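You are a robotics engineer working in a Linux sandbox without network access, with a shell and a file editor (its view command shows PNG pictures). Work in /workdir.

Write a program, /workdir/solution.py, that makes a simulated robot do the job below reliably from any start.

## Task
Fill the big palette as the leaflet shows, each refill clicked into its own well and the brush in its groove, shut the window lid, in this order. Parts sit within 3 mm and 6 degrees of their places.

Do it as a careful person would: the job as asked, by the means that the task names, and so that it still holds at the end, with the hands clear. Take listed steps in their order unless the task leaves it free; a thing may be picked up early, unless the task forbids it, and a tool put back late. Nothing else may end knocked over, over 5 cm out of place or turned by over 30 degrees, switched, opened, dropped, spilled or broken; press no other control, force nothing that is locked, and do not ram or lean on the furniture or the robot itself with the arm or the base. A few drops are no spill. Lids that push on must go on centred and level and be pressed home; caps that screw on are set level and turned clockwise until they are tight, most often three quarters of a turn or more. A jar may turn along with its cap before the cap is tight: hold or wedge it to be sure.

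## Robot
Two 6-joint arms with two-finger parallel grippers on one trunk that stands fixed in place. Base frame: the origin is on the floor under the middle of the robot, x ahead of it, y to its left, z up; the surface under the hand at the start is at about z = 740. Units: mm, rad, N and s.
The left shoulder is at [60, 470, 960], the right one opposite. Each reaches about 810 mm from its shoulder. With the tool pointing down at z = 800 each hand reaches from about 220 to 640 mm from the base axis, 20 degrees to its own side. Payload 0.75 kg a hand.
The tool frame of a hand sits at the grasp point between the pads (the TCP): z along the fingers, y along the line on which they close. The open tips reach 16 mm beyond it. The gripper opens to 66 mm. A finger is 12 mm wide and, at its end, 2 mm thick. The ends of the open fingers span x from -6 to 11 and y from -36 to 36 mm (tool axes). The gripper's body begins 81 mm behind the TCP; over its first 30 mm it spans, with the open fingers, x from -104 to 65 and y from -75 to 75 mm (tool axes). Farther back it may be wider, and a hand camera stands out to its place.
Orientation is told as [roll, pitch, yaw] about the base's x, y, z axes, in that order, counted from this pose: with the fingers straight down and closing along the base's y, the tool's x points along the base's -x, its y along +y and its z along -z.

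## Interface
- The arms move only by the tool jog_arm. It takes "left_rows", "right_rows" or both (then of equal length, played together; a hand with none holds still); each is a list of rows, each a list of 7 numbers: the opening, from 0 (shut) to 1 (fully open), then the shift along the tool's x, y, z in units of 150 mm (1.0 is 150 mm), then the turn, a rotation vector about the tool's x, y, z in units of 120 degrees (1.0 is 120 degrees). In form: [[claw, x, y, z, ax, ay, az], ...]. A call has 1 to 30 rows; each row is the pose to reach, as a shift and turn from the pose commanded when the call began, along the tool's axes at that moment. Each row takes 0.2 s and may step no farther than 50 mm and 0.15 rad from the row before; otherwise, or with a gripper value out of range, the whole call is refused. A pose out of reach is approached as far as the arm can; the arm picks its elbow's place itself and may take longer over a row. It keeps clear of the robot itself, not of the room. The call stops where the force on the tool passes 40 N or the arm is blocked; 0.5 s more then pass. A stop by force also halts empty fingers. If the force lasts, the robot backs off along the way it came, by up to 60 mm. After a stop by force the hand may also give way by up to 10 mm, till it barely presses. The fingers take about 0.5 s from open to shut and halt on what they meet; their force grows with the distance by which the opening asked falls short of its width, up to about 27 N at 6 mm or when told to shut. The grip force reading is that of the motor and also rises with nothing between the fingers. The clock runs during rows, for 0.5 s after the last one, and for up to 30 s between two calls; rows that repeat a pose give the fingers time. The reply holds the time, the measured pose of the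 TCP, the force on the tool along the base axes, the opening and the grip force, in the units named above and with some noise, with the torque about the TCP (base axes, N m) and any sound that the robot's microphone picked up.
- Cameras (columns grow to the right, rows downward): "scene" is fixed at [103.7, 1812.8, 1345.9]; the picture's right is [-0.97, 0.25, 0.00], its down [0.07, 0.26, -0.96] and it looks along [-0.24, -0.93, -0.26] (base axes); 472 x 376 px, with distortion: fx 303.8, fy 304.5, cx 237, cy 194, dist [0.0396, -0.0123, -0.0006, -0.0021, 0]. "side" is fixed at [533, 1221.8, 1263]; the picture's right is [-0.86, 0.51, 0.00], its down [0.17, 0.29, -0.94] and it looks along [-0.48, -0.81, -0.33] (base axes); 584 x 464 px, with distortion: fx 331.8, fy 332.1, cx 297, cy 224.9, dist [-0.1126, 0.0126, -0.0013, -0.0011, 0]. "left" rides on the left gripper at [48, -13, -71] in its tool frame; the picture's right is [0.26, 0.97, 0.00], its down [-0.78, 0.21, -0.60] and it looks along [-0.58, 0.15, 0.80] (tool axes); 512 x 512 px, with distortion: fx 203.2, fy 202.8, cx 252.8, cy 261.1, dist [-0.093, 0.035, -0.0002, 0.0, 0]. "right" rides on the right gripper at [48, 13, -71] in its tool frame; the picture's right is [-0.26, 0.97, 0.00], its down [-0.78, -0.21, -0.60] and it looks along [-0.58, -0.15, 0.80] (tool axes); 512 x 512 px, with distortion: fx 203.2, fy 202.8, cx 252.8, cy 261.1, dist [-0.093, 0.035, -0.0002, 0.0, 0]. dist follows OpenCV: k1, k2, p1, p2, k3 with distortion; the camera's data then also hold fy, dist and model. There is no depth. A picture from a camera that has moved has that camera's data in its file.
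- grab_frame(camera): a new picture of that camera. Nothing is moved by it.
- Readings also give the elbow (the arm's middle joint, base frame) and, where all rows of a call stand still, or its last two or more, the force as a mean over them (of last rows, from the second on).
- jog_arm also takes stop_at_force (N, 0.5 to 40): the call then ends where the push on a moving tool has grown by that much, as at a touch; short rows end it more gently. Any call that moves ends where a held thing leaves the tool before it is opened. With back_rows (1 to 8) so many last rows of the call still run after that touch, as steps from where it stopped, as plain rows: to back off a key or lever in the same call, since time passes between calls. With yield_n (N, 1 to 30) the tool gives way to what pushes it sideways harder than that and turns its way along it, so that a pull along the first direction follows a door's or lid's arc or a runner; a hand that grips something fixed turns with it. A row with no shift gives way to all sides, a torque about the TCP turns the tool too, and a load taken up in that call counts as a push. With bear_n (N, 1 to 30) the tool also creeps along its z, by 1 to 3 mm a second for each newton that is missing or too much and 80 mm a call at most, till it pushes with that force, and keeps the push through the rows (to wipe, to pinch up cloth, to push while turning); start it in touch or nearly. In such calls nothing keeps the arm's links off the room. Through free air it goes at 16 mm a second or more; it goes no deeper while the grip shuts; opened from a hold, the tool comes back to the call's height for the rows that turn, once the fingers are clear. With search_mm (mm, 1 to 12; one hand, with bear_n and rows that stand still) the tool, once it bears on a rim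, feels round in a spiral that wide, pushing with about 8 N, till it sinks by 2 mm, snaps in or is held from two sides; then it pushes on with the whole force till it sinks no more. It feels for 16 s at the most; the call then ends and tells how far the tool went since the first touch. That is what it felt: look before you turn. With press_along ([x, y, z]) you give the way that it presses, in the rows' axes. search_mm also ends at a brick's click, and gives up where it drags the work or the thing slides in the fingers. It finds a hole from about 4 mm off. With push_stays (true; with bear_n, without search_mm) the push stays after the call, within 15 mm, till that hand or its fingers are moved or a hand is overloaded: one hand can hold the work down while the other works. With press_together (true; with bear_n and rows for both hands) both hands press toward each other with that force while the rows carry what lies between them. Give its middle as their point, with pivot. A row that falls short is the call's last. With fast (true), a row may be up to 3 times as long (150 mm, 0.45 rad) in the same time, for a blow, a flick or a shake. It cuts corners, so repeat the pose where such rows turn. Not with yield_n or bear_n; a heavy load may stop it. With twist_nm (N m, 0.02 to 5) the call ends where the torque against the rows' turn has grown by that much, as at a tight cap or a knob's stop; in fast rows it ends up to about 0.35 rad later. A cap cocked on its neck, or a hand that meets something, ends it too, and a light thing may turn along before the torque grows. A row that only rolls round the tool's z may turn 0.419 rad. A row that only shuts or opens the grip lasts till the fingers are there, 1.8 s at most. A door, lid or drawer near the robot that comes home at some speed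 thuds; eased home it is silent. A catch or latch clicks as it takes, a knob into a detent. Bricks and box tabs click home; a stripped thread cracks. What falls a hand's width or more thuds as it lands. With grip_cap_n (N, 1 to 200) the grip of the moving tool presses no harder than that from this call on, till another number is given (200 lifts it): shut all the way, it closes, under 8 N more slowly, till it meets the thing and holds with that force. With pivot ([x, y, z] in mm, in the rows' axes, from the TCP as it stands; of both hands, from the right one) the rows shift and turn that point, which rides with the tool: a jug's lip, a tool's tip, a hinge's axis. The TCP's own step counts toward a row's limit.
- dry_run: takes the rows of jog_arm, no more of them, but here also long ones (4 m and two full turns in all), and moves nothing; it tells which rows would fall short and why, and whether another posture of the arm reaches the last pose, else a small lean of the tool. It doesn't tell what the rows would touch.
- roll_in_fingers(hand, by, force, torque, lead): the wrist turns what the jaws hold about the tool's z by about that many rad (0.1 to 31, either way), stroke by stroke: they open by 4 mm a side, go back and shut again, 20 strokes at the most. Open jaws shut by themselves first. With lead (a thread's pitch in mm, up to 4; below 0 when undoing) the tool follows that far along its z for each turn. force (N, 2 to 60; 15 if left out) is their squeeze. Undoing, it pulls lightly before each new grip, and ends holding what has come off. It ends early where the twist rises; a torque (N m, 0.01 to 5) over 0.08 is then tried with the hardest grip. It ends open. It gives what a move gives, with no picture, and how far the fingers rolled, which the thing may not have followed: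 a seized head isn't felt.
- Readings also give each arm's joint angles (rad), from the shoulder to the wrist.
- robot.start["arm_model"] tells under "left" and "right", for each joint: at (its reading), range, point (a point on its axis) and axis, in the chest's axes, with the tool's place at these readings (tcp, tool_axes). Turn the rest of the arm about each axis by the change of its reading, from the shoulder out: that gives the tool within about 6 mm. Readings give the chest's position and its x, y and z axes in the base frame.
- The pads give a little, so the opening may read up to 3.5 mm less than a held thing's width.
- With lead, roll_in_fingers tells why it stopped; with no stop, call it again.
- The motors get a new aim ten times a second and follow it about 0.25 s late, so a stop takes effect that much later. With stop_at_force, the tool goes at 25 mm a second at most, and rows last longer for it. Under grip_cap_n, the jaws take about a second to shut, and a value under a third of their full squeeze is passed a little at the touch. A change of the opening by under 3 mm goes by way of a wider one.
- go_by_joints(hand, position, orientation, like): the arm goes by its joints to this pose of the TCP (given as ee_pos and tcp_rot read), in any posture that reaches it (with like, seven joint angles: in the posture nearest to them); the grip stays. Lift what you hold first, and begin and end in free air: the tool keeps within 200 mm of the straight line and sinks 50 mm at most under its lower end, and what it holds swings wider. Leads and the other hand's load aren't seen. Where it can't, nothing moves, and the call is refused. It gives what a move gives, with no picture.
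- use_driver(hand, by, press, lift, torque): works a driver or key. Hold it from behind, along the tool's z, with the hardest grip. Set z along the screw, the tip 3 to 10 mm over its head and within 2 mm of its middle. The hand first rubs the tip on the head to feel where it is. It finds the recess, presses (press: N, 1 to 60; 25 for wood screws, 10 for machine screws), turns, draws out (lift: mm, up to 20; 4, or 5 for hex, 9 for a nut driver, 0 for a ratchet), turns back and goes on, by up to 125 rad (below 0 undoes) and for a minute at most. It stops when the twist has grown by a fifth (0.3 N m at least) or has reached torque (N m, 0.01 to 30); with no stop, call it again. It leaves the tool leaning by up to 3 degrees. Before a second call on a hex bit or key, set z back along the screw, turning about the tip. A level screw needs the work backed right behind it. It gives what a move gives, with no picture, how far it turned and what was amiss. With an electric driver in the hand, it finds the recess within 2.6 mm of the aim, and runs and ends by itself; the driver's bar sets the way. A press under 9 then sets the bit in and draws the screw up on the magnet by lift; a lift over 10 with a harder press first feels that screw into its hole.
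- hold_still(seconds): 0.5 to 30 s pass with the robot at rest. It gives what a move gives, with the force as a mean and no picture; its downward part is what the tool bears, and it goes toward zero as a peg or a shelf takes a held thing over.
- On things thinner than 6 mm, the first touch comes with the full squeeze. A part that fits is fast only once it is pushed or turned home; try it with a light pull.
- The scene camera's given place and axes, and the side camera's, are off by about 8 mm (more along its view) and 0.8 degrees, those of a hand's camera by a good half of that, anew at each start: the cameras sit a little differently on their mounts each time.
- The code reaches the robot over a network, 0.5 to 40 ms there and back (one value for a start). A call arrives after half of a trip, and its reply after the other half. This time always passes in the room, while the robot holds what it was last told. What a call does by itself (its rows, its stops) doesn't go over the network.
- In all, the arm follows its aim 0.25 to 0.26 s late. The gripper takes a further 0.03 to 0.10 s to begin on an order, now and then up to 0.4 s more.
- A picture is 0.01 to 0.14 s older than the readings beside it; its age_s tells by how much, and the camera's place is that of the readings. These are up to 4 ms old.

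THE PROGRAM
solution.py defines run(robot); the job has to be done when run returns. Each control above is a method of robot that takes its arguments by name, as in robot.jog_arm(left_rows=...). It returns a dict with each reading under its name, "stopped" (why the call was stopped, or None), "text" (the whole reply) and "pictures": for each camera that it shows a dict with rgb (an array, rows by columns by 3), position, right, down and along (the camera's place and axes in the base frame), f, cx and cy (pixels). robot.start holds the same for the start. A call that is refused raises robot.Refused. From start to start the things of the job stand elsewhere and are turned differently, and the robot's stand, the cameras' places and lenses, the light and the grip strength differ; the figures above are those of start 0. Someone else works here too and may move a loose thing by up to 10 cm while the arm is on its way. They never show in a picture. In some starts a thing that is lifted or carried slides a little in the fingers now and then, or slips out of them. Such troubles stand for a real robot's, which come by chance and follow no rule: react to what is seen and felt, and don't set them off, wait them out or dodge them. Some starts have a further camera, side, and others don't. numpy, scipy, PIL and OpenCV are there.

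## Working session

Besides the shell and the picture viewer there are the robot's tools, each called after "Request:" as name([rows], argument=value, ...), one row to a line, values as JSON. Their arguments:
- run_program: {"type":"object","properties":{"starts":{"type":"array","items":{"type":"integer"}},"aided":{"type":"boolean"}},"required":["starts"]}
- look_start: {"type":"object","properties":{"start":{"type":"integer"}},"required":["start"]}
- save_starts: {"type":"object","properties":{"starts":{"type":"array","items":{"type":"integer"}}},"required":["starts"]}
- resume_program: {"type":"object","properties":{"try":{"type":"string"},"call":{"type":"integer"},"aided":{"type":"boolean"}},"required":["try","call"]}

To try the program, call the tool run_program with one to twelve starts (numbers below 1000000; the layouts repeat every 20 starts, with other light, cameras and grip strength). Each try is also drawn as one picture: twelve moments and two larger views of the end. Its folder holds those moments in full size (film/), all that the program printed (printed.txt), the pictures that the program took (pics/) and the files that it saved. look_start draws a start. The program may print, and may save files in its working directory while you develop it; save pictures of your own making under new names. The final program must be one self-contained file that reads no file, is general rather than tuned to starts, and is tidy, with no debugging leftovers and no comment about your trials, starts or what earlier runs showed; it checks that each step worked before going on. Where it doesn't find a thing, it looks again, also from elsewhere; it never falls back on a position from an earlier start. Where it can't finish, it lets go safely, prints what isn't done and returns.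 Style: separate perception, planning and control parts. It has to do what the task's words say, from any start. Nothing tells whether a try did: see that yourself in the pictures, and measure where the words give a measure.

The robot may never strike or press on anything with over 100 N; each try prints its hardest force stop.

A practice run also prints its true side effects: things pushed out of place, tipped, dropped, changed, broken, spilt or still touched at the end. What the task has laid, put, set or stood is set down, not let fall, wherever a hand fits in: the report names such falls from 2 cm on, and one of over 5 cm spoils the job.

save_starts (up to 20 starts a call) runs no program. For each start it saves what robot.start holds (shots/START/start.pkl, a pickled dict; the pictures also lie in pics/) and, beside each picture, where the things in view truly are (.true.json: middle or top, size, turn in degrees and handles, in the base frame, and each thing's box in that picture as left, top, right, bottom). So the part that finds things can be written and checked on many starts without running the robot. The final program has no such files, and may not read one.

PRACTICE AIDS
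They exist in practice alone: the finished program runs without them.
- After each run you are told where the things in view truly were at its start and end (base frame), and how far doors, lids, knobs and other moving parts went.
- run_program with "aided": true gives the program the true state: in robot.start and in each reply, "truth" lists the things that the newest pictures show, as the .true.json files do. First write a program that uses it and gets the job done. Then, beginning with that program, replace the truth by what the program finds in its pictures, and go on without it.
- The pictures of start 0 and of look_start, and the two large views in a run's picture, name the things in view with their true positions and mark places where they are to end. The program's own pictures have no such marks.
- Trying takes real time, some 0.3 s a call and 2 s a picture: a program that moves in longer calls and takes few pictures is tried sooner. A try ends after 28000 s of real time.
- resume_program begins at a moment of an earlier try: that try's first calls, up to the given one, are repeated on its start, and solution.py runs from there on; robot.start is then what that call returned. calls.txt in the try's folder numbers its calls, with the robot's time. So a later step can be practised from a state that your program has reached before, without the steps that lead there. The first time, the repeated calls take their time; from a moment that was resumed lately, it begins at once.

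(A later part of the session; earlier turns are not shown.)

```bash
cd /workdir && cat src/55_leaflet.py src/60_plan.py src/70_arm.py
```

```text
@dataclass
class Drawing:
    """The leaflet's picture of the filled palette: the wells' shades and the brush's yaw."""
    shades: np.ndarray
    unevenness: np.ndarray
    brush_yaw: float


def find_drawings(picture):
    """Whatever in a picture may be a drawing of the filled palette."""
    for corners in dark_quadrilaterals(picture, 1200):
        homography = cv2.getPerspectiveTransform(PALETTE_CORNERS[:, :2].astype(np.float32),
                                                 corners[:, :2].astype(np.float32))

        def shades_at(points):
            return shade(picture.sample(picture.project((points + UP) @ homography.T)[None])[0])

        samples = [shades_at(middle + powder_points(shape)) for shape, middle in WELLS]
        shades = np.array([np.median(sample, axis=0) for sample in samples])
        unevenness = np.array([np.linalg.norm(sample - usual, axis=1).mean()
                               for sample, usual in zip(samples, shades)])
        left, right = (shades_at(GROOVE_MIDDLE + np.outer(np.arange(52, 64), (0, way, 0)))[:, 0].mean()
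                       for way in (1, -1))
        if unevenness.max() < 0.2 and abs(left - right) > 0.1:
            yield Drawing(shades, unevenness, math.copysign(math.pi / 2, right - left))


def read_leaflet(drawings, refills):
    """The refills in the order of their wells and the brush's yaw; None if no drawing fits."""
    misfit = np.array([[part.shape is not shape for part in refills] for shape, _ in WELLS])
    real, best = shade([part.colour for part in refills]), (0.35, None)
    for drawing in drawings:
        drawn = drawing.shades - drawing.shades.mean(axis=0)
        drawn = drawn * real.std(axis=0) / (drawn.std(axis=0) + 1e-3) + real.mean(axis=0)
        gaps = np.linalg.norm(drawn[:, None] - real, axis=2) + 10 * misfit
        wells, chosen = linear_sum_assignment(gaps ** 2)
        worst = (gaps[wells, chosen] + drawing.unevenness).max()
        if worst < best[0]:
            best = worst, ([refills[index] for index in chosen], drawing.brush_yaw)
    return best[1]


# ======================================================================================
# Planning: where to look from, and which hand takes a part in which way.
# ======================================================================================

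EASY_REACH, LONGEST_REACH, NEAREST_TO_TRUNK = 490.0, 585.0, 240.0
LONGEST_ROLL = 2.85
GRIP_DEPTH = {OBLONG: 4.0, ROUND: 4.0, BRUSH: 8.0}
BRUSH_BALANCE = -8.0
TIP_HALF_WIDTH = 4.5
ROOM_TO_GRIP, ROOM_TO_RELEASE = 14.0, 6.0
TILTS, LARGEST_TILT_TO_SEAT = np.arange(-30, 41, 5) * DEG, 21 * DEG
ROOM_TO_SINK, ROOM_TO_PRESS = 0.07, 0.11
RELAY_COST = 1.5
LID_GRIP_RADIUS, FORK_LEAN = 95.0, 35 * DEG


def wrist_of(hand):
    return carry(hand, (0, 0, -TIPS_TO_WRIST))


def viewpoint(shoulder, target, height):
    """A hand from which the target shows between the fingers. It leans where the arm is short."""
    hand = hand_pose((max(target[0] + 33 - 0.12 * height, NEAREST_TO_TRUNK + 20), target[1], height), 0)
    aim = np.array([*hand[:2, 3], 0.0])
    while np.linalg.norm(wrist_of(hand) - shoulder) > EASY_REACH + 40:
        toward = (shoulder - wrist_of(hand)) * (wrist_of(hand)[0] > NEAREST_TO_TRUNK + 25, 1, 0)
        toward /= np.linalg.norm(toward)
        if tilt_of(hand @ pose(axes=TOOL_AT_REST)) < 25 * DEG:
            hand = pose(aim, turn(np.cross(UP, toward) * DEG)) @ pose(-aim) @ hand
        else:
            hand = pose(10 * toward) @ hand
    return hand


def parking(shoulder):
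    return hand_pose((shoulder[0] + 320, shoulder[1], 270), 0)


def grip_on(shape, yaw, tilt):
    """The hand's pose in a part's frame. The lower corners of the fingertips set the depth."""
    contact = 5.0 * math.sin(tilt)
    depth = GRIP_DEPTH[shape] - (TIP_HALF_WIDTH - abs(contact)) * abs(math.sin(tilt))
    return hand_pose((BRUSH_BALANCE * (shape is BRUSH), 0, -depth), yaw, tilt) @ pose((-contact, 0, 0))


def grip_width(shape, grip):
    return 2 * (shape.half_x if abs(grip[0, 1]) > 0.7 else shape.half_y)


def strain(shoulder, hand):
    """How ill a pose suits the arm; infinite where it is out of reach."""
    wrist = wrist_of(hand)
    offset = wrist - shoulder
    reach = np.linalg.norm(offset)
    roll = abs(wrapped(math.atan2(offset[1], offset[0]) - math.atan2(-hand[0, 1], hand[1, 1])))
    if reach > LONGEST_REACH or roll > LONGEST_ROLL or wrist[0] < NEAREST_TO_TRUNK - 20:
        return math.inf
    return (max(reach - EASY_REACH, 0) / 50) ** 2 + (max(roll - 2.4, 0) / 0.4) ** 2 + reach / 1000


def lean_cost(hand, allowance):
    """A hand is best nearly upright, and its fingertips level with each other."""
    return ((math.asin(-hand[2, 0]) + 5 * DEG) / allowance) ** 2 + (hand[2, 1] / (12 * DEG)) ** 2


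def crowding(hand, width, obstacles):
    """The share of the open fingertips that would come down on something."""
    tips = carry(hand, [(x, side * (width / 2 + out), 0) for x in (-6, 0, 6) for side in (-1, 1)
                        for out in (1, 4, 7, 10)])
    blocked = np.zeros(len(tips), bool)
    for shape, place in obstacles:
        points = carry(inverse(place), tips)
        blocked |= (shape.distance(points) < 0) & (points[:, 2] < 1)
    return blocked.mean()


@dataclass
class Transfer:
    """How an arm takes a part (`grip`, in the part's frame), and how it turns it on its goal."""
    side: str
    grip: np.ndarray
    turned: np.ndarray
    cost: float


def is_in_reach(tracker, hand, room):
    """Tells if an arm reaches a pose and its shoulder can still go down by this angle."""
    joints = tracker.posture(hand)
    return joints is not None and joints[1] < tracker.model.limits[1, 1] - room


def ways_to_turn(shape, into_seat):
    """The hand's yaws to a part and to its goal, in degrees. At a well, the fingers need room."""
    if shape is ROUND:
        return list(product(range(0, 360, 30), (60, 90, 120, -60, -90, -120)))
    if shape is BRUSH:
        return [(0, 0), (180, 180)]
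    return list(product((90, -90), repeat=2)) + ([] if into_seat else list(product((0, 180), repeat=2)))


def best_transfer(trackers, shape, place, goal, obstacles, into_seat):
    """The easiest way to bring a part from a place to a goal, or None."""
    shoulders, options = {side: tracker.shoulder for side, tracker in trackers.items()}, []
    tilts = TILTS[TILTS < LARGEST_TILT_TO_SEAT] if into_seat else TILTS
    for (side, shoulder), tilt, (yaw, end) in product(shoulders.items(), tilts,
                                                      ways_to_turn(shape, into_seat)):
        grip, turned = grip_on(shape, yaw * DEG, tilt), level_pose(0, 0, 0, (end - yaw) * DEG)
        hands = place @ grip, goal @ turned @ grip
        cost = sum(strain(shoulder, hand) for hand in hands)
        if cost < math.inf:
            cost += sum(lean_cost(hand, (31 if into_seat else 49) * DEG) for hand in hands)
            cost += 0.3 * abs(wrapped(yaw_of(goal @ turned) - yaw_of(place)))
            cost += (shape is ROUND) * abs(math.cos(end * DEG))
            cost += 20 * crowding(place @ grip, grip_width(shape, grip), obstacles)
            options.append(Transfer(side, grip, turned, cost))
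    for option in sorted(options, key=lambda option: option.cost)[:20]:
        tracker = trackers[option.side]
        if (is_in_reach(tracker, place @ option.grip, ROOM_TO_SINK)
                and is_in_reach(tracker, goal @ option.turned @ option.grip, ROOM_TO_PRESS)):
            return option
    return None


def next_transfer(trackers, part, palette, parts):
    """A transfer, and the empty stand it leads to where the way has two legs; else None for it."""
    obstacles = ([(PALETTE, palette)] + [(wall, palette @ place) for wall, place in OPEN_LID_WALLS]
                 + [(other.shape, other.place) for other in parts if other is not part]
                 + [(other.shape, raised(other.stand, -other.shape.height)) for other in parts])
    place, seat = part.place, palette @ part.seat
    direct = best_transfer(trackers, part.shape, place, seat, obstacles, True)
    best = (direct.cost if direct else math.inf), direct, None
    for other in parts:
        is_empty = all(gap_between(thing.place, other.stand) > 45 for thing in parts)
        if best[0] > 2 * RELAY_COST and other.shape is part.shape and is_empty and is_on_stand(other):
            legs = [best_transfer(trackers, part.shape, place, other.stand, obstacles, False),
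                    best_transfer(trackers, part.shape, other.stand, seat, obstacles, True)]
            if all(legs) and (cost := legs[0].cost + legs[1].cost + RELAY_COST) < best[0]:
                best = cost, legs[0], other.stand
    return best[1:]


def is_on_stand(part):
    return abs(part.stand[2, 3] - part.shape.height - SUPPORTS[0]) < 1


def aligned(hand, part, goal):
    """The hand's pose that puts the part it holds at a goal. A slight lean is left to right itself."""
    lean = np.cross(part.place[:3, 2], UP)
    lean *= max(1 - 2.5 * DEG / (np.linalg.norm(lean) + 1e-9), 0)
    swing = 0 if part.shape is ROUND else wrapped(yaw_of(goal) - yaw_of(part.place))
    return pose(goal[:3, 3], turn(UP * swing) @ turn(lean)) @ pose(-part.place[:3, 3]) @ hand


def pinch_on_lid(way, angle):
    """The hand, in the palette's frame, that pinches the lid's wall on the side `way` (+1 or -1).

    It leans back more slowly than the lid rises, so the wall pivots between the fingers."""
    along, outward = lid_axes(angle)
    pivot = HINGE + LID_GRIP_RADIUS * along + 2.0 * outward + (0, way * (LID.half_y - 1.2), 0)
    return hand_pose(pivot, 0, 22 * DEG + 0.38 * (math.pi - angle)) @ pose((0, 0, 2.5))


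def fork_on_lid(way, angle, opening, depth=14.0):
    """The hand that comes from the side and has the lid's rim resting on its lower finger."""
    along, outward = lid_axes(angle)
    fingers = np.array([0, -way * math.sin(FORK_LEAN), -math.cos(FORK_LEAN)])
    across = outward - (outward @ fingers) * fingers
    across /= np.linalg.norm(across)
    rim = HINGE + LID_GRIP_RADIUS * along - HINGE[2] * outward + (0, way * LID.half_y, 0)
    axes = np.c_[np.cross(-way * across, fingers), -way * across, fingers]
    return pose(rim + depth * fingers + opening / 2 * across, axes)


# ======================================================================================
# Control: one arm with its camera. Goals are poses of the hand in the bench's frame.
# ======================================================================================

class Trouble(Exception):
    """A step did not work."""


class NotFound(Trouble):
    """A search from all sides has found nothing."""


class Ears:
    """Keeps the sounds that the robot has heard."""

    def __init__(self):
        self.sounds = []

    def listen(self, reply):
        self.sounds += re.findall("[a-z]+", str(reply.get("heard", "")))

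    @property
    def clicked_in(self):
        """How many refills have snapped in and have not popped out again."""
        return self.sounds.count("snap") - self.sounds.count("pop")


class Lag:
    """Learns how far from their aims the soft joints come to rest.

    A joint sags, and trails by its friction; both grow with the load on the shoulder."""

    def __init__(self):
        self.weights = np.ravel([(-1, 6, -2, -5, 1, 3), (0, 6, -2, 0, 2, 0),
                                 (3, 11.5, 7, 3, 2, 3), (0, 2.5, 0, 0, 0, 0)]) * 1e-3
        self.covariance = np.diag(np.ravel([(2, 5, 5, 8, 4, 6), (0.5, 2, 2, 1, 1, 1),
                                            (1, 2.5, 2, 1, 1, 1), (0.3, 1, 1, 0.3, 0.3, 0.3)]) * 1e-3) ** 2

    @staticmethod
    def features(load, headings):
        return np.hstack([np.eye(6), load * np.eye(6), -np.diag(headings), -load * np.diag(headings)])

    def expect(self, load, headings):
        return self.features(load, headings) @ self.weights

    def doubt(self, angle):
        self.covariance[:6, :6] += np.eye(6) * angle ** 2

    def learn(self, load, headings, travel, lag, slopes):
        features, to_joints = self.features(load, headings), np.linalg.inv(slopes)
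        has_slid = travel * headings > 0.004
        noise = (np.diag(np.where(has_slid, 0.002, self.weights[12:18] + 0.002) ** 2)
                 + to_joints @ spread(0.8, 0.15) @ to_joints.T)
        self.doubt(0.0007)
        gain = np.linalg.solve(features @ self.covariance @ features.T + noise,
                               features @ self.covariance).T
        self.weights = self.weights + gain @ (lag - features @ self.weights)
        self.covariance -= gain @ features @ self.covariance


class Arm:
    STIFFNESS = np.array([43.0, 265.0, 227.0, 10.0, 37.0, 10.4]) * 1e3
    ROW_MM, ROW_RAD, MOST_ROWS = 150.0, 120 * DEG, 30

    def __init__(self, robot, side, ears):
        self.robot, self.side, self.ears = robot, side, ears
        self.model = ArmModel(robot.start, side)
        self.tracker, self.lag = HandTracker(self.model), Lag()
        self.take(robot.start)
        self.aim, self.claw = self.joints, 1.0
        first = robot.start["pictures"][side]
        self.gain = np.full(3, 0.7 * 255 / np.percentile(first["rgb"], 80))
        self.mount = inverse(self.model.rest_tool @ TIPS_IN_TOOL) @ Picture(first, 1).camera_as_read
        self.is_calibrated = False

    def take(self, reply):
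        """Take in the readings of a reply."""
        self.ears.listen(reply)
        self.opening = reply[f"{self.side}_grip_width"]
        coarse = np.array(reply[f"{self.side}_joint angles"])[ArmModel.JOINTS]
        axes = Rotation.from_euler("xyz", reply[f"{self.side}_tcp_rot"]).as_matrix()
        tool = pose(reply[f"{self.side}_ee_pos"], axes @ TOOL_AT_REST)
        fine = solve_joints(self.model.forward, tool, coarse)
        self.joints = coarse if fine is None else fine

    @property
    def hand(self):
        return self.tracker.forward(self.joints)[0]

    def load(self, joints):
        return (-self.model.forward(joints, HandTracker.HAND_WEIGHT)[1][2, 1] - 450) / 100

    def view(self):
        reply = self.robot.grab_frame(camera=self.side)
        self.ears.listen(reply)
        return View(Picture(reply["pictures"][self.side], self.gain), self.mount, self.opening, self.hand)

    def play(self, aims, **options):
        """Send joint aims as rows; tell if all of them were run."""
        aims = [self.aim] + list(aims)
        tools = [self.model.forward(aim)[0] for aim in aims]
        rows = []
        for index in range(1, len(aims)):
            step = step_between(tools[index - 1], tools[index])
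            count = math.ceil(max(np.linalg.norm(step[:3]) / 42, np.linalg.norm(step[3:]) / 0.135, 1))
            rows += list(np.linspace(aims[index - 1], aims[index], count + 1)[1:])
        return all(self.send(rows[first:first + self.MOST_ROWS], options)
                   for first in range(0, len(rows), self.MOST_ROWS))

    def send(self, aims, options):
        back = inverse(self.model.forward(self.aim)[0])
        steps = [back @ self.model.forward(aim)[0] for aim in aims]
        rows = [[float(value) for value in (self.claw, *step[:3, 3] / self.ROW_MM,
                                            *turn_vector(step[:3, :3]) / self.ROW_RAD)]
                for step in steps]
        reply = self.robot.jog_arm(**{f"{self.side}_rows": rows}, **options)
        self.take(reply)
        self.aim = self.joints if reply["stopped"] else aims[-1]
        return not reply["stopped"]

    def path(self, goals, stride):
        """Joint angles along straight lines through the goals; the wrist rolls the way it can."""
        place, joints, path = self.hand, self.joints, []
        for goal in goals:
            last = self.tracker.posture(goal, margin=-0.04)
            if last is None:
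                raise Trouble(f"the {self.side} arm does not reach there")
            roll = self.model.handedness * ((last - joints)[0] - (last - joints)[5])
            step = step_between(place, goal @ level_pose(0, 0, 0, roll))
            count = math.ceil(max(np.linalg.norm(step[:3]) / stride,
                                  (np.linalg.norm(step[3:]) + abs(roll)) / 0.11, 1e-6))
            for share in np.arange(1, count + 1) / count:
                between = nudged(place, step * share) @ level_pose(0, 0, 0, -share * roll)
                guess = joints + (last - joints) / (count * (1 - share) + 1)
                solved = solve_joints(self.tracker.forward, between, guess)
                joints = solved if solved is not None and self.model.allows(solved) else guess
                path.append(joints)
            place = goal
        return path

    def follow(self, path, free=True, **options):
        """Run along joint angles, leading each joint by its lag."""
        first, headings, aims = self.joints, np.zeros(6), []
        for before, joints in zip([first] + path, path):
            headings = np.clip(headings + (joints - before) / 0.002, -1, 1)
            aims.append(joints - self.lag.expect(self.load(joints), headings))
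        if not self.play(aims + aims[-1:], **options):
            return False
        load, slopes = self.load(self.joints), self.model.forward(self.joints)[1]
        miss = slopes @ (self.joints - path[-1])
        if np.linalg.norm(miss[:3]) > 16 or np.linalg.norm(miss[3:]) > 8 * DEG:
            self.aim = self.joints - self.lag.expect(load, headings)
            self.lag.doubt(0.01)
            return False
        if free:
            self.lag.learn(load, headings, self.joints - first, self.joints - self.aim, slopes)
        return True

    def move(self, *goals, stride=25.0, **options):
        if not self.follow(self.path(goals, stride), **options):
            raise Trouble(f"the {self.side} arm did not get to its goal")

    def settle(self, goal, tolerance=(0.6, 0.6, 1.0), tries=8):
        """Correct the hand's place until it is that near the goal; tell if it got there."""
        scale = np.r_[tolerance, np.full(3, 1.2 * DEG)]
        for _ in range(tries):
            hand, slopes = self.tracker.forward(self.joints)
            miss, slopes = step_between(hand, goal) / scale, slopes / scale[:, None]
            if np.abs(miss).max() < 1:
                return True
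            self.follow([self.joints + fewest_joints(slopes, miss)])
        return np.abs(step_between(self.hand, goal) / scale).max() < 1

    def push(self, goal, force):
        """Aim so that the hand, resting on something, bears down on it above the goal."""
        goal = raised(goal, self.hand[2, 3] - goal[2, 3])
        joints = self.path([goal], 50.0)[-1]
        bend = self.tracker.forward(joints)[1][2] * -force / self.STIFFNESS
        headings = np.clip((joints - self.joints) / 0.002 + bend / 0.004, -1, 1)
        aim = joints + bend - self.lag.expect(self.load(joints), headings)
        return self.play([(self.aim + aim) / 2, aim])

    def grip(self, opening, **options):
        self.claw = float(np.clip(opening / FULL_OPENING, 0, 1))
        self.play([self.aim] * 2, **options)


def fewest_joints(slopes, miss, jitter=0.002):
    """The joint step with the least expected miss, given that each joint that moves jitters."""
    best = (np.inf, None)
    for mask in range(1, 64):
        used = (mask >> np.arange(6)) & 1 > 0
        step = np.zeros(6)
        step[used] = np.linalg.lstsq(slopes[:, used], miss, rcond=None)[0]
        cost = ((slopes @ step - miss) ** 2).sum() + 0.5 * ((slopes[:, used] * jitter) ** 2).sum()
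        best = min(best, (cost, step), key=lambda option: option[0])
    return best[1]
```

```bash
cd /workdir && cat src/80_job.py src/90_run.py
```

```text
# ======================================================================================
# Control: the job.
# ======================================================================================

class Workplace:
    """Moves the cameras about, and keeps track of the palette and the parts."""

    HOME_VIEWS = ((330, -90, 230), (400, -90, 260), (300, -200, 280), (330, 30, 280), (460, -150, 300))
    SPOTS = ((10, -200), (120, -200), (50, -80), (10, 190), (120, 190), (0, 0), (140, 20), (150, -130),
             (70, -260), (-40, -160), (70, 100), (70, 250), (-50, 190), (180, 200), (20, -340),
             (160, -330), (20, 330), (160, 330))

    def __init__(self, robot):
        self.ears = Ears()
        self.arms = {side: Arm(robot, side, self.ears) for side in ("left", "right")}
        self.parked, self.palette, self.parts, self.drawings = set(), None, [], []
        self.safe_height = 30.0

    @property
    def seated(self):
        parts = [part for part in self.parts if part.is_seated]
        for part in parts:
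            part.place = self.palette @ part.seat
        return parts

    def travel(self, arm, goal, height=0.0):
        """Go to a goal by way of a safe height."""
        height = max(height, self.safe_height)
        over = [raised(end, max(height - end[2, 3], 0)) for end in (arm.hand, goal)]
        if gap_between(goal, arm.hand) < 8:
            over = []
        arm.move(*over, goal, stride=30.0)

    def park(self, arm):
        if arm.side not in self.parked:
            hand, goal = arm.hand, parking(arm.model.shoulder)
            hand = raised(hand, max(self.safe_height + 20 - hand[2, 3], 1))
            arm.move(hand, pose((hand[:3, 3] + goal[:3, 3]) / 2 + 40 * UP, goal[:3, :3]), goal, stride=40.0)
            self.parked.add(arm.side)

    def use(self, side):
        """An arm to work with, once the other is out of its way."""
        self.park(self.arms["left" if side == "right" else "right"])
        arm = self.arms[side]
        if side in self.parked:
            self.parked.remove(side)
            toward = np.array([0, -math.copysign(130, arm.model.shoulder[1]), -50])
            arm.move(pose(toward) @ arm.hand, stride=40.0)
        return arm

    def doubt_palette(self, mm, degrees):
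        for arm in self.arms.values():
            arm.tracker.doubt_palette(mm, degrees)

    def sight_palette(self, arm):
        """Search the arm's picture for the palette; the first time, calibrate the arm by it."""
        view = arm.view()
        if not arm.is_calibrated:
            mount = fit_mount(view.picture, arm.mount, FULL_OPENING)
            if mount.share < 0.92:
                return False
            view.mount = mount.place
        found = find_palette(view, self.seated)
        if found is None:
            return False
        rough, prior, fit = found
        self.drawings += find_drawings(view.picture)
        if arm.is_calibrated or self.palette is None:
            self.palette = rough
            self.doubt_palette(15.0 * arm.is_calibrated, 6.0 * arm.is_calibrated)
        shift = self.palette @ inverse(rough)
        arm.tracker.expect(arm.joints, self.palette)
        self.palette = arm.tracker.learn(arm.joints, self.palette, prior.carried(shift), fit.carried(shift))
        if not arm.is_calibrated:
            view.hand, arm.mount, arm.is_calibrated = arm.hand, view.mount, True
            arm.gain = arm.gain * BOARD_GREY / board_colour(view, self.palette)
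        return True

    def seek_palette(self, side):
        arm = self.use(side)
        arm.claw = 1.0
        last_seen = [] if self.palette is None else [(*self.palette[:2, 3], 200)]
        for x, y, height in last_seen + list(self.HOME_VIEWS):
            self.travel(arm, viewpoint(arm.tracker.shoulder, (x, y), height), 100.0)
            if self.sight_palette(arm):
                return
        raise Trouble("the palette is not to be seen")

    def track(self, arm, view, held):
        """Track the hand and the palette by a view; tell if the palette shows where it should."""
        prior = arm.tracker.expect(arm.joints, self.palette)
        fit = fit_hand(view, self.palette, prior, self.seated, held)
        if fit.share < 0.52 or fit.found < 25:
            return False
        self.palette = arm.tracker.learn(arm.joints, self.palette, prior, fit)
        view.hand = arm.hand
        return True

    def look(self, arm, held=(), needs_palette=False):
        view = arm.view()
        if not self.track(arm, view, held) and needs_palette:
            self.doubt_palette(6.0, 3.0)
            if not self.track(arm, view, held):
                raise Trouble("the palette is not where it was")
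        return view

    def nearer_side(self, target):
        return min(self.arms, key=lambda side: abs(self.arms[side].model.shoulder[1] - target[1]))

    def look_over(self, target, height=140.0, **options):
        """A view from above of a point on the bench, with the nearer arm."""
        arm = self.use(self.nearer_side(target))
        arm.claw = 1.0
        self.travel(arm, viewpoint(arm.tracker.shoulder, target, max(height, self.safe_height + 20)), 90.0)
        return self.look(arm, **options)

    def look_over_palette(self):
        """A view of the whole palette, which is sought anew if it has been moved."""
        try:
            return self.look_over(self.palette[:3, 3], 110.0, needs_palette=True)
        except Trouble:
            self.seek_palette(self.nearer_side(self.palette[:3, 3]))
            return self.look_over(self.palette[:3, 3], 110.0, needs_palette=True)

    def survey(self):
        """Find the palette and the parts, and read the leaflet; put the parts in their order."""
        for side in [side for side, arm in self.arms.items() if not self.sight_palette(arm)]:
            self.seek_palette(side)
        sightings = []
        for spot in self.SPOTS:
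            view = self.look_over(carry(self.palette, (*spot, 0)))
            sightings += find_parts(view)
            self.drawings += find_drawings(view.picture)
            brushes = [part for part in distinct_parts(sightings) if part.shape is BRUSH]
            refills = [part for part in distinct_parts(sightings) if part.shape is not BRUSH]
            reading = brushes and len(refills) >= len(WELLS) and read_leaflet(self.drawings, refills)
            if reading:
                refills, brush_yaw = reading
                for part, (shape, middle) in zip(refills, WELLS):
                    part.seat = pose(middle + UP * (shape.height - WELL_DEPTH))
                brushes[0].seat = level_pose(*GROOVE_MIDDLE[:2], BRUSH.height - GROOVE.height, brush_yaw)
                self.parts = refills + brushes
                for part in self.parts:
                    part.stand = part.place
                return
        raise Trouble("the parts and the leaflet were not all found")

    def views_round(self, point):
        """Views of the palette, and then in ever wider circles round a point on the bench."""
        yield self.look_over_palette()
        around = [point + (x, y, 0) for x, y in ((0, 0), (-70, 0), (0, 80), (0, -80), (50, 0))]
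        spots = [carry(self.palette, (*spot, 0)) for spot in self.SPOTS]
        for target in around + sorted(spots, key=lambda spot: np.linalg.norm(spot - point)):
            yield self.look_over(target, 110.0)

    def seek_part(self, part):
        """Look for a part till it shows where it last was, or twice at another place."""
        places = [part.place]
        for view in self.views_round(part.place[:3, 3]):
            seen = [found.place for _, found in find_parts(view, part)
                    if best_match(found, self.parts) is part]
            for earlier, place in product(places, seen):
                if gap_between(earlier, place) < 12:
                    part.place = place
                    return
            places += seen
        raise NotFound(f"one {part.shape.name} is not to be found")


class Handling:
    """One arm takes one part and sets it down elsewhere. `held` is the part's pose in the hand."""

    HOVER, CARRY_CLEARANCE, GRIP_FORCE = 24.0, 14.0, 12.0

    def __init__(self, workplace, part, transfer):
        self.work, self.part, self.grip = workplace, part, transfer.grip
        self.arm, self.width = workplace.use(transfer.side), grip_width(part.shape, transfer.grip)
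        self.held = self.origin = None

    def accept(self, view, fit):
        """Take a fit, in a view from close by, as the part's pose."""
        part = self.part
        if fit.found < 15 or fit.share < 0.6 or not has_its_colours(view, replace(part, place=fit.place)):
            raise Trouble(f"the {part.shape.name} is not where it should be")
        part.place = fit.place

    def holds(self):
        return abs(self.arm.opening + 1.0 - self.width) < 3.5

    def check_grip(self):
        if not self.holds():
            raise Trouble(f"the {self.part.shape.name} is not between the fingers")

    def over(self, place):
        """The pose above a place at which the part clears all else."""
        lowest = place[2, 3] - self.part.shape.height - self.part.shape.half_x * math.sin(tilt_of(place))
        return raised(place, max(self.CARRY_CLEARANCE - lowest, 12))

    def approach(self):
        """Look at the part from just above; tell if it lies as the grip was planned for."""
        arm, part, planned = self.arm, self.part, self.part.place
        arm.claw = (self.width + ROOM_TO_GRIP) / FULL_OPENING
        self.work.travel(arm, raised(planned @ self.grip, self.HOVER))
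        view = self.work.look(arm)
        self.accept(view, fit_lying(view, part))
        return np.linalg.norm((part.place - planned)[:3, 3]) < 8 and tilt_of(inverse(planned) @ part.place) < 10 * DEG

    def take(self):
        arm, part, goal = self.arm, self.part, self.part.place @ self.grip
        arm.move(raised(goal, 9))
        arm.move(goal, stride=5.0)
        arm.settle(goal, (1.2, 1.2, 0.8), tries=6)
        arm.grip(0, grip_cap_n=self.GRIP_FORCE)
        self.origin, self.held = part.place, inverse(arm.hand) @ part.place
        self.held[1, 3] = 0

    def bring(self, place, into_seat):
        """Carry the part over a place in the palette's frame; return the hand's pose for laying it."""
        work, arm, part, goal = self.work, self.arm, self.part, self.work.palette @ place
        for stop, stride in ((self.over(part.place), 8.0), (self.over(goal), 20.0), (raised(goal, 11), 8.0)):
            self.check_grip()
            try:
                arm.move(stop @ inverse(self.held), stride=stride)
            finally:
                part.place = arm.hand @ self.held
        self.check_grip()
        view = work.look(arm, [part], needs_palette=into_seat)
        part.place = arm.hand @ self.held
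        self.accept(view, fit_held(view, part))
        self.held = inverse(arm.hand) @ part.place
        return aligned(arm.hand, part, work.palette @ place)

    def lay(self, goal, into_seat):
        """Lower the part and let go of it. At its seat, nudge it home with light pushes."""
        arm, aim, clicked_in = self.arm, goal, self.work.ears.clicked_in
        for tries_left in (2, 1, 0):
            arm.settle(raised(aim, 5.0), (0.7, 0.7, 1.2), tries=6)
            arm.move(raised(aim, 1.5), free=False)
            arm.push(goal, 2)
            miss = step_between(goal, arm.hand)[:3]
            is_off = np.abs(miss[:2]).max() > 1.4 and (miss[2] > 1.2 or self.part.shape is BRUSH)
            if self.work.ears.clicked_in > clicked_in or not (into_seat and is_off and tries_left):
                break
            aim = pose(-0.6 * miss * (1, 1, 0)) @ aim
            arm.move(raised(arm.hand, 5.0), free=False)
        for force in (2, 3, 4) * into_seat:
            miss = step_between(goal, arm.hand)[:3]
            if self.work.ears.clicked_in > clicked_in or (np.abs(miss[:2]).max() < 0.7 and miss[2] < 2.2):
                break
            arm.push(goal, force)
        arm.push(arm.hand, 1)
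        self.let_go()

    def let_go(self):
        hand = self.arm.hand
        self.arm.grip(self.width + ROOM_TO_RELEASE)
        self.arm.move(raised(hand, self.HOVER), free=False, stride=8.0)
        self.work.doubt_palette(1.5, 0.7)

    def put_back(self):
        """After a trouble, set the part down where it was taken, if it is still held."""
        arm, to_hand = self.arm, inverse(self.held)
        if not self.holds():
            return self.let_go()
        arm.move(self.over(arm.hand @ self.held) @ to_hand, self.over(self.origin) @ to_hand, stride=20.0)
        arm.move(raised(self.origin, 9) @ to_hand)
        self.part.place = self.origin
        return self.lay(self.origin @ to_hand, False)

    def move_to(self, place, into_seat):
        """Take the part, lay it at a place in the palette's frame, and see where it lies."""
        clicked_in = self.work.ears.clicked_in
        self.take()
        if self.work.ears.clicked_in > clicked_in:
            self.let_go()
            raise Trouble(f"the {self.part.shape.name} snapped in as it was gripped")
        try:
            self.lay(self.bring(place, into_seat), into_seat)
        except Trouble:
            self.put_back()
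            raise
        self.part.place = self.work.palette @ place
        view = self.work.look(self.arm, [self.part], needs_palette=into_seat)
        self.part.place = self.work.palette @ place
        doubt = spread((2.5, 2.5, 0.8), (3, 3, 0.01 if self.part.shape is ROUND else 2))
        self.accept(view, fit_part(view, self.part, doubt))


class Filler:
    """Puts the parts into the palette. The sounds tell how many refills are clicked in."""

    TRIES = 10

    def __init__(self, workplace):
        self.work, self.ears = workplace, workplace.ears
        self.heard, self.pressed_in_vain = 0, None

    @property
    def refills(self):
        return [part for part in self.work.seated if part.shape is not BRUSH]

    def press(self, arm, part, forces):
        """Press on a refill with the shut fingertips, till it clicks. The hand keeps its attitude."""
        tilt, clicked_in = math.asin(-arm.hand[2, 0]), self.ears.clicked_in
        goal = pose((self.work.palette @ part.seat)[:3, 3], arm.hand[:3, :3])
        goal = goal @ pose((-TIP_HALF_WIDTH * np.clip(tilt / (5 * DEG), -1, 1), 0, 0))
        arm.grip(0)
        self.work.travel(arm, raised(goal, 6))
        arm.settle(raised(goal, 6), (1.5, 1.5, 2.0), tries=3)
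        arm.move(raised(goal, 1.5), free=False)
        for force in forces:
            arm.push(goal, force)
            if self.ears.clicked_in > clicked_in:
                break
        arm.push(arm.hand, 1)
        arm.move(raised(goal, Handling.HOVER), free=False, stride=10.0)
        self.work.doubt_palette(1.0, 0.5)

    def press_loose_refills(self, due):
        """If a refill was heard to pop out, press on one after the other till so many are in."""
        work = self.work
        for part in reversed(self.refills):
            if self.ears.clicked_in < due and "pop" in self.ears.sounds[self.heard:]:
                arm = work.use(work.nearer_side(part.place[:3, 3]))
                arm.claw = 1.0
                work.travel(arm, viewpoint(arm.tracker.shoulder, part.place[:3, 3], 30.0))
                work.look(arm)
                self.press(arm, part, (7, 12))
        if self.ears.clicked_in < due:
            raise Trouble("a refill does not click in")
        self.heard = len(self.ears.sounds)

    def lies_home(self, part):
        has_clicked = self.ears.clicked_in > len(self.refills)
        return is_in_seat(part, self.work.palette, slack=3.0 * has_clicked)

    def advance(self, part):
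        """Bring a part into its seat, or to a stand that is on its way."""
        work, name = self.work, part.shape.name
        trackers = {side: arm.tracker for side, arm in work.arms.items()}
        transfer, stand = next_transfer(trackers, part, work.palette, work.parts)
        if transfer is None:
            raise Trouble(f"the {name} lies out of reach")
        handling = Handling(work, part, transfer)
        if not handling.approach():
            return
        if part is self.pressed_in_vain or not self.lies_home(part):
            self.pressed_in_vain = None
            if stand is not None:
                handling.move_to(inverse(work.palette) @ stand @ transfer.turned, False)
                return
            handling.move_to(part.seat @ transfer.turned, True)
            if not self.lies_home(part):
                raise Trouble(f"the {name} does not lie in its place")
        if part.shape is not BRUSH and self.ears.clicked_in <= len(self.refills):
            self.pressed_in_vain = part
            self.press(handling.arm, part, (7, 11, 15, 20))
        self.press_loose_refills(len(self.refills) + (part.shape is not BRUSH))
        part.is_seated, self.pressed_in_vain = True, None

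    def seat(self, part):
        is_lost = False
        for _ in range(self.TRIES):
            try:
                if is_lost:
                    self.work.seek_part(part)
                self.advance(part)
                is_lost = False
            except NotFound:
                raise
            except Trouble as trouble:
                print(f"Looking again: {trouble}.")
                is_lost = True
            if part.is_seated:
                return
        raise Trouble(f"one {part.shape.name} would not go into its place")

    def fill(self, parts):
        """Seat these parts in their order, until a look shows all of them in place."""
        work = self.work
        for _ in range(3):
            for part in parts:
                if not part.is_seated:
                    self.seat(part)
            view = work.look_over_palette()
            for part in work.seated:
                part.is_seated = lies_in_seat(view, part, work.palette)
            if all(part.is_seated for part in parts):
                return
        raise Trouble("not all parts stay in their places")


class LidCloser:
    """Shuts the lid: raises it by its side wall till it stands, then lowers it on a finger."""

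    UPRIGHT, TRIES = 84 * DEG, 5

    def __init__(self, workplace):
        self.work, self.arm, self.way = workplace, None, 1.0

    def move(self, *hands, **options):
        self.arm.move(*(self.work.palette @ hand for hand in hands), **options)

    def stand_up(self):
        work, arm, pinch = self.work, self.arm, pinch_on_lid(self.way, math.pi)
        arm.claw = 24 / FULL_OPENING
        self.move(hand_pose((75, self.way * 90, 45), 0, 10 * DEG))
        work.look(arm, needs_palette=True)
        self.move(raised(pinch, 22))
        self.move(raised(pinch, 10))
        self.move(pinch, stride=5.0)
        arm.settle(work.palette @ pinch, (2.0, 1.0, 1.0), tries=5)
        arm.grip(0, grip_cap_n=8.0)
        work.safe_height = 2 * LID.half_x + 25
        try:
            for angles in np.array_split(np.linspace(math.pi, self.UPRIGHT, 25)[1:], 2):
                if not 1.2 < arm.opening < 6:
                    raise Trouble("the lid is not between the fingers")
                self.move(*(pinch_on_lid(self.way, angle) for angle in angles), free=False)
        finally:
            arm.grip(20)
            arm.move(arm.hand @ pose((0, 0, -35)), free=False, stride=10.0)
            work.doubt_palette(4.0, 2.0)
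        self.move(nudged(self.beside, step_between(self.beside, inverse(work.palette) @ arm.hand) / 2
                         + (-15, 40 * self.way, 10, 0, 0, 0)))

    @property
    def beside(self):
        """The hand's pose next to the standing lid."""
        return fork_on_lid(self.way, self.UPRIGHT + 15 * DEG, 0, -40) @ pose((0, self.way * 15, 0))

    def lower(self):
        work, arm, way = self.work, self.arm, self.way
        arm.claw = 1.0
        self.move(self.beside)
        work.look(arm, needs_palette=True)
        self.move(fork_on_lid(way, self.UPRIGHT, 12, -10), fork_on_lid(way, self.UPRIGHT, 12), stride=8.0)
        arm.grip(0, grip_cap_n=3.0)
        if arm.opening < 5:
            arm.grip(FULL_OPENING)
            self.move(self.beside)
            raise Trouble("the lid does not stand")
        for opening, first, last in ((26, 78, 60), (40, 55, 30), (54, 26, 9)):
            arm.claw = opening / FULL_OPENING
            self.move(*(fork_on_lid(way, angle * DEG, opening) for angle in np.linspace(first, last, 7)),
                      free=False)
        low = fork_on_lid(way, 9 * DEG, 54)
        self.move(*(pose((0, way * out, -min(out / 2, 4))) @ low for out in range(2, 18, 2)), free=False)
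        self.move(pose((0, way * 20, 35)) @ low, free=False, stride=8.0)
        work.doubt_palette(2.0, 1.0)

    def press(self):
        """Press on the lid's front wall; tell if that is as low as a shut lid's."""
        work, arm = self.work, self.arm
        top = hand_pose((3 - PALETTE.half_x, self.way * 20, LID.height), 0)
        arm.claw = 0.0
        self.move(raised(top, 35))
        self.move(raised(top, 10))
        arm.settle(work.palette @ raised(top, 7), (1.5, 2.0, 2.0), tries=3)
        self.move(raised(top, 1), free=False, stride=4.0)
        for force in (4, 8, 12):
            arm.push(work.palette @ top, force)
        height = arm.hand[2, 3]
        arm.push(arm.hand, 1)
        self.move(raised(top, 40), free=False, stride=10.0)
        return abs(height - LID.height) < 2.5

    def advance(self, heard):
        """Look at the lid and take the step that is due; tell if it is shut and latched."""
        work = self.work
        view = work.look_over_palette()
        self.arm = work.use(work.nearer_side(work.palette[:3, 3]))
        self.way = math.copysign(1, carry(inverse(work.palette), self.arm.tracker.shoulder)[1])
        signs = ("click" in work.ears.sounds[heard:], shows_lid_at(view, work.palette, 0.0))
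        if all(signs) or (any(signs) and self.press()):
            return True
        if any(signs):
            raise Trouble("the lid does not lie flat")
        if shows_lid_at(view, work.palette, math.pi):
            self.stand_up()
        else:
            work.travel(self.arm, work.palette @ self.beside)
        self.lower()
        return False

    def shut(self):
        heard = len(self.work.ears.sounds)
        for _ in range(self.TRIES):
            try:
                if self.advance(heard):
                    return
            except Trouble as trouble:
                print(f"Looking again: {trouble}.")
        raise Trouble("the lid would not shut")


def withdraw(work, refused):
    """Open the hands and take them away from the work."""
    for arm in work.arms.values():
        try:
            if arm.claw == 0:
                arm.grip(arm.opening + ROOM_TO_RELEASE)
            work.park(arm)
        except (Trouble, refused) as trouble:
            print(f"The {arm.side} hand did not get clear: {trouble}.")


def run(robot):
    work = Workplace(robot)
    try:
        work.survey()
        filler = Filler(work)
        filler.fill(work.parts[:-1])
        filler.fill(work.parts)
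        LidCloser(work).shut()
        print("Done: the refills and the brush are in place, and the lid is shut.")
    except (Trouble, robot.Refused) as trouble:
        missing = len(WELLS) + 1 - len(work.seated)
        print(f"Not done: {trouble}. Parts not in place: {missing}. The lid is not shut.")
    withdraw(work, robot.Refused)
```

```bash
cd /workdir && cat dev/z0.py dev/z1.py dev/d1.py && grep -n -i "brush" runs/026_start105/dbg.txt | head; tail -75 runs/026_start105/dbg.txt
```

```text
import pickle,time,sys,traceback
np.set_printoptions(precision=1, suppress=True, linewidth=200)
U=np.array([1,1,1,DEG,DEG,DEG])
LOG=[];DBG=open('dbg.txt','w',buffering=1)
class G: tm={};robot=None;work=None;n=0;nv=0;part=None;last={};events=[]
def dbg(*a): print('%d %.0f'%(G.n,G.robot.last['t']),*a,file=DBG)
def truth(): return G.robot.truth
class Spy:
    def __init__(s,r): s.r=r;s.start=r.start;s.Refused=r.Refused;s.last=r.start;s.truth={};s.note(r.start,'start');G.robot=s
    def note(s,d,n):
        for t in d.get('truth',[]):
            k=t['name'].split()[0];k={'big refill palette':'pal','pink eye brush':'brush','window lid':'lid'}.get(t['name'],k if 'refill' in t['name'] else t['name']);o=s.truth.get(k);s.truth[k]=t
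            if o and k!='lid' and 'centre' in t and np.linalg.norm(np.subtract(o['centre'],t['centre']))>5 and k!=getattr(G.part,'name',None):
                dbg('MOVED',k,o['centre'],t['centre'],t.get('yaw'));G.events.append('moved '+k)
    def __getattr__(s,n):
        def f(**k):
            t0=time.time();d=getattr(s.r,n)(**k);G.n+=1;G.tm[n]=G.tm.get(n,0)+time.time()-t0
            if n=='grab_frame': s.pic=d['pictures'][k['camera']]
            else: s.last=d;LOG.append(('call',n,k,{a:b for a,b in d.items() if a not in('pictures','text')}))
            s.note(d,n)
            if d['stopped']: dbg('STOP',d['stopped'][:150])
            if d.get('heard'): dbg('   heard',d['heard'],sys._getframe(4).f_code.co_name)
            return d
        return f
def tw(k):
    T=truth()
    if k not in T or 'pal' not in T: return ''
    P=level_pose(*T['pal']['centre'],(T['pal']['yaw']+90)*DEG)@pose((-2,0,2))
    return 'T',carry(inverse(P),np.add(T[k]['centre'],(0,0,T[k]['size'][2]/2))),T[k]['yaw'],T[k]['tilt']
def W(p): return carry(inverse(G.work.palette),p[:3,3])
def wrap(cls,name,after):
    old=getattr(cls,name)
    def new(s,*a,**k):
        r=old(s,*a,**k);after(s,r,*a,**k);return r
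    setattr(cls,name,new)
_fh,_fp=fit_hand,fit_part
def fit_hand(view,palette,prior,*a):
    f=_fh(view,palette,prior,*a);G.last['hand']=(f.found,f.sought,step_between(prior.place,f.place)/U);return f
def fit_part(view,part,cov):
    f=_fp(view,part,cov);G.last['part']=(f.found,f.sought,step_between(part.place,f.place)/U,'at',W(f.place))
    return f
_acc=Handling.accept
def _accept(s,view,f):
    part=s.part;dbg('  part',f.found,f.sought,step_between(part.place,f.place)/U,'at',W(f.place),*tw(getattr(part,'name','')),'lean',round(tilt_of(f.place)/DEG));LOG.append(('fit',G.nv-1,part.shape.name,part.place,part.colour,None,f.place));_acc(s,view,f)
Handling.accept=_accept
def keep(tag,A,v,pal):
    LOG.append(('view',tag,A.side,G.robot.pic,A.gain.copy(),v.mount,v.opening,v.hand,pal,dict(truth()),getattr(G.part,'name',None),[(p.shape.name,p.place,p.colour,p.seat,p.is_seated) for p in G.work.parts]));G.nv+=1
def _look(s,v,arm,held=(),**k):
    tag=sys._getframe(2).f_code.co_name;dbg(' look#%d'%G.nv,tag,arm.side[0],W(arm.hand),*G.last['hand'],'' if 'pal' not in truth() else truth()['pal']['centre']);keep(tag,arm,v,s.palette)
wrap(Workplace,'look',_look)
def _track(s,r,arm,view,held):
    if not r and G.last['hand'][1]>80: dbg(' untracked#%d'%G.nv,*G.last['hand']);keep('lost',arm,view,s.palette)
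wrap(Workplace,'track',_track)
wrap(Workplace,'__init__',lambda s,r,*a:setattr(G,'work',s))
def _sight(s,r,arm):
    dbg('sight#%d'%G.nv,arm.side,r,s.palette is not None and (s.palette[:3,3],round(yaw_of(s.palette)/DEG,1)),arm.gain.round(2).tolist());keep('pal',arm,View(None,arm.mount,arm.opening,arm.hand),s.palette)
wrap(Workplace,'sight_palette',_sight)
NAMES='pearl gold copper rose lilac bronze ivory peach cherry plum navy moss charcoal brush'.split()
def _survey(s,r):
    for p,n in zip(s.parts,NAMES): p.name=n;dbg('  found',n,W(p.place),*tw(n))
wrap(Workplace,'survey',_survey)
_nt=next_transfer
def next_transfer(tr,part,*a):
    T,stand=_nt(tr,part,*a);G.part=part
    if T: a=part.place@T.grip;dbg('PLAN',part.name,T.side,'tilt %.0f yaw %.0f cost %.1f'%(math.asin(-a[2,0])/DEG,math.atan2(-a[0,1],a[1,1])/DEG,T.cost),'' if stand is None else ('RELAY',W(stand)))
    return T,stand
wrap(Lag,'learn',lambda s,r,*a:LOG.append(('lag',id(s),sys._getframe(3).f_code.co_name,*a)))
def lidst(s,r,*a,**k):
    T=truth();dbg('  lid',sys._getframe(2).f_code.co_name,W(s.arm.hand),'w',s.arm.opening,'now',T.get('lid',{}).get('now'),'pal',*[T.get('pal',{}).get(k) for k in('centre','yaw','tilt')])
wrap(LidCloser,'move',lidst)
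wrap(Arm,'settle',lambda s,r,goal,*a,**k:dbg('  settle',r,step_between(goal,s.hand)/U))
wrap(Arm,'push',lambda s,r,goal,f:dbg('  push',f,step_between(goal,s.hand)[:3],'F',G.robot.last[s.side+'_wrist_force'],*tw(getattr(G.part,'name',''))) if f>1 else 0)
wrap(Arm,'grip',lambda s,r,o,**k:dbg('  grip',o,s.opening))
wrap(Handling,'bring',lambda s,r,*a:dbg('  held',s.held[:3,3],s.arm.opening))
_sl=shows_lid_at
def shows_lid_at(v,p,a):
    r=_sl(v,p,a);dbg('  lid_at',round(a,1),r);return r
_lis=lies_in_seat
def lies_in_seat(v,p,pal):
    r=_lis(v,p,pal);dbg('  lies',p.name,r,*G.last['part'][:3]);return r
_print=print
def print(*a,**k):
    _print(*a,**k)
    if 'file' not in k: dbg('PRINT',*a)
def harness(body):
    def run(robot):
        t=time.time()
        try: body(Spy(robot))
        except Exception: dbg(traceback.format_exc());_print(traceback.format_exc()[-400:])
        finally:
            pickle.dump(LOG,open('log.pkl','wb'));_print('calls',G.n,'sim',G.robot.last['t'],'real %.0f cpu %.0f'%(time.time()-t,time.process_time()),{k:round(v) for k,v in G.tm.items()},G.events)
    return run
run=harness(run)
from lib import *
import sys
def show(run,i,s=1.5):
    L=pickle.load(open(f'/workdir/runs/{run}/log.pkl','rb'))
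    V=list(views(run));v=V[i]
    im=cv2.resize(im8(v),None,fx=s,fy=s,interpolation=cv2.INTER_CUBIC)
    for l in L:
        if l[0]=='fit' and l[1]==i:
            shape={x.name:x for x in(OBLONG,ROUND,BRUSH)}[l[2]]
            for place,col in((l[3],(255,0,0)),(l[6],(0,0,255))):
                e=brush_edges(carry(inverse(place),v.eye)) if shape is BRUSH else refill_edges(shape,l[4])
                P=carry(place,e.points);P=P[v.shows(P)]
                draw(v.picture,carry(inverse(v.camera),P),s,im,col)
    return im
if __name__=='__main__':
    a=[x.split(':') for x in sys.argv[1:]]
    mont([show(r,int(i)) for r,i in a],'../v/a.png',2)
20:13 37   found brush [  70.4 -270.1   11. ]
277:398 527 PLAN brush right tilt -5 yaw 4 cost 1.4 
292:422 556 PRINT Looking again: the brush is not where it should be.
294:424 562 PLAN brush right tilt -10 yaw -88 cost 1.1 
297:426 569 PRINT Looking again: the brush is not where it should be.
299:428 574 PLAN brush right tilt -10 yaw -88 cost 1.1 
302:430 581 PRINT Looking again: the brush is not where it should be.
305:434 590 PLAN brush right tilt -10 yaw -88 cost 1.1 
322:438 603   lies brush True 76 76 [-0.2 -0.8 -0.2 -0.7 -0.  -0.1]
349:463 658 PRINT Done: the refills and the brush are in place, and the lid is shut.
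398 527   lies charcoal True 18 24 [ 0.5 -0.3  0.1  0.2  0.1 -0. ]
398 527 PLAN brush right tilt -5 yaw 4 cost 1.4 
400 531  look#46 approach r [  58.8 -271.2   23.6] 0 0 [0. 0. 0. 0. 0. 0.] 
400 531   part 76 76 [-1.3  0.  -0.7 -0.3  4.8 -1.5] at [  67.2 -271.3   10.3] lean 0
403 535   settle True [-0.3  1.  -0.7  0.2  0.4  0.1]
404 536   grip 0 11.0
408 543  look#47 bring r [11.6  7.2 11.9] 142 150 [ 0.1 -0.  -0.3 -0.1  0.   0. ] 
408 543   part 41 41 [-0.  -1.7 -0.  -0.9 -0.  -0.2] at [11.5 -3.2 19.6] lean 1
408 543   held [-8.9 -0.1 -9.3] 11.0
411 546   settle True [ 0.5 -0.6  0.2  0.8  0.1  0.1]
413 548   push 2 [ 1.2 -1.9  1.3] F [-4.9, -7.5, 6.8]
416 551   settle True [-0.1 -0.4  0.5  0.3  0.4  0.3]
418 553   push 2 [-0.6 -0.1  1.3] F [1.7, 2.1, 2.1]
420 555   grip 18.0 18.2
422 556  look#48 move_to r [10.1 10.1 26.9] 231 250 [ 0.  -0.3  0.   0.   0.  -0.1] 
422 556   part 59 61 [-0.5  0.3 -0.6 -3.6 -0.   0.7] at [10.3  0.3  7.4] lean 4
422 556 PRINT Looking again: the brush is not where it should be.
424 562  look#49 look_over r [ 17.5  -4.2 109.7] 543 576 [ 0.3  0.3  0.2  0.1 -0.   0. ] 
424 562 PLAN brush right tilt -10 yaw -88 cost 1.1 
426 569  look#50 approach r [10.2  9.8 27.5] 282 364 [ 0.1  0.2 -0.2  0.1 -0.   0.1] 
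426 569   part 76 76 [ 0.6  1.8 -2.7 -6.2 -0.4  1.2] at [10.5  1.3  8.3] lean 6
426 569 PRINT Looking again: the brush is not where it should be.
428 574  look#51 look_over r [ 18.   -4.2 109.5] 545 576 [-0.1  0.1  0.2  0.1  0.  -0. ] 
428 574 PLAN brush right tilt -10 yaw -88 cost 1.1 
430 581  look#52 approach r [10.1  8.1 27.5] 293 364 [ 0.1  0.3 -0.2  0.  -0.   0. ] 
430 581   part 76 76 [ 0.6  2.  -2.6 -6.2 -0.4  1.2] at [10.5  1.4  8.4] lean 6
430 581 PRINT Looking again: the brush is not where it should be.
432 586  look#53 look_over r [ 17.2  -3.8 109.6] 534 574 [-0.1 -0.  -0.  -0.   0.  -0. ] 
434 590  look#54 look_over r [ 24.6  -4.2 109.9] 544 565 [ 0.2  0.1  0.1  0.1 -0.   0. ] 
434 590 PLAN brush right tilt -10 yaw -88 cost 1.1 
436 597  look#55 approach r [ 8.8  7.6 27.9] 294 366 [-0.  -0.  -0.3  0.   0.   0. ] 
436 597   part 70 76 [ 0.6  0.  -4.   0.   0.   0.3] at [10.4 -0.7  7. ] lean 0
438 603  look#56 look_over r [ 18.9  -4.5 110. ] 456 482 [-0.  -0.   0.1  0.   0.   0. ] 
438 603   lies pearl True 45 51 [-0.2  0.1 -0.2 -1.   0.1 -0.1]
438 603   lies gold True 58 58 [ 0.1  0.1  0.   0.2 -0.   0.2]
438 603   lies copper True 58 58 [ 0.   0.1 -0.1  0.  -0.1  0.1]
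438 603   lies rose True 58 58 [-0.   0.1  0.2 -0.2 -0.  -0.3]
438 603   lies lilac True 58 58 [ 0.1 -0.   0.2 -0.4 -0.  -0.2]
438 603   lies bronze True 58 58 [ 0.1 -0.3 -0.2  1.  -0.1 -0. ]
438 603   lies ivory True 19 30 [ 0.3  0.1 -0.  -0.2  0.2  0. ]
438 603   lies peach True 30 30 [ 0.3  0.1 -0.1 -0.2  0.2 -0. ]
438 603   lies cherry True 30 30 [ 0.3 -0.1 -0.1 -0.1  0.2 -0. ]
438 603   lies plum True 30 30 [ 0.1 -0.1 -0.   0.   0.1 -0. ]
438 603   lies navy True 30 30 [ 0.  -0.2 -0.   0.   0.1 -0. ]
438 603   lies moss True 30 30 [ 0.1 -0.4 -0.   0.2  0.2 -0. ]
438 603   lies charcoal True 19 24 [ 0.6 -0.3  0.1  0.2  0.1 -0. ]
438 603   lies brush True 76 76 [-0.2 -0.8 -0.2 -0.7 -0.  -0.1]
440 604  look#57 look_over r [ 17.3  -4.5 109. ] 454 484 [ 0.1 -0.   0.   0.  -0.   0. ] 
440 604   lid_at 0.0 False
440 604   lid_at 3.1 True
441 607   lid stand_up [ 75.5 -90.2  46. ] w 30.4 now None pal None None None
442 607  look#58 stand_up r [ 75.  -90.2  46.3] 114 114 [-0.6  0.   0.3 -0.   0.1  0.1] 
443 609   lid stand_up [ 166.9 -108.1   22.1] w 23.8 now None pal None None None
444 610   lid stand_up [ 164.3 -109.1    7.6] w 23.8 now None pal None None None
445 612   lid stand_up [ 165.6 -108.5   -3.1] w 23.8 now None pal None None None
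446 612   settle True [ 0.2 -0.6  0.1 -0.3  0.2 -0.2]
447 615   grip 0 2.8
448 619   lid stand_up [ 135.2 -114.    66.3] w 2.8 now None pal None None None
449 623   lid stand_up [  69.3 -115.7   96.7] w 2.8 now None pal None None None
450 624   grip 20 19.8
452 629   lid stand_up [  33.3 -160.7  130.9] w 19.8 now None pal None None None
453 632   lid lower [  67.6 -134.6  129.5] w 65.5 now None pal None None None
454 632  look#59 lower r [  78.1 -127.7  129.2] 411 480 [10.2  7.4 -0.3 -0.1 -0.2  2.5] 
455 635   lid lower [  64.4 -105.7   85.3] w 65.5 now None pal None None None
456 640   grip 0 11.6
457 642   lid lower [  33.2 -100.8   74.1] w 25.8 now None pal None None None
458 646   lid lower [  0.7 -93.3  42.3] w 39.8 now None pal None None None
459 649   lid lower [-16.7 -84.1  17.4] w 53.3 now None pal None None None
460 652    heard click follow
460 652   lid lower [-17.2 -98.3  14.1] w 53.7 now None pal None None None
461 653   lid lower [ -18.7 -103.4   51.5] w 53.7 now None pal None None None
463 658  look#60 look_over r [  5.1  -8.9 180.1] 319 506 [ 0.6 -1.1 -0.  -0.  -0.   0.3] 
463 658   lid_at 0.0 True
463 658 PRINT Done: the refills and the brush are in place, and the lid is shut.
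464 660   grip 6.1 6.1
```

```bash
cd /workdir/dev && python d1.py 026_start105:48 026_start105:50 026_start105:55 026_start105:56
```

```text
(no output)
```

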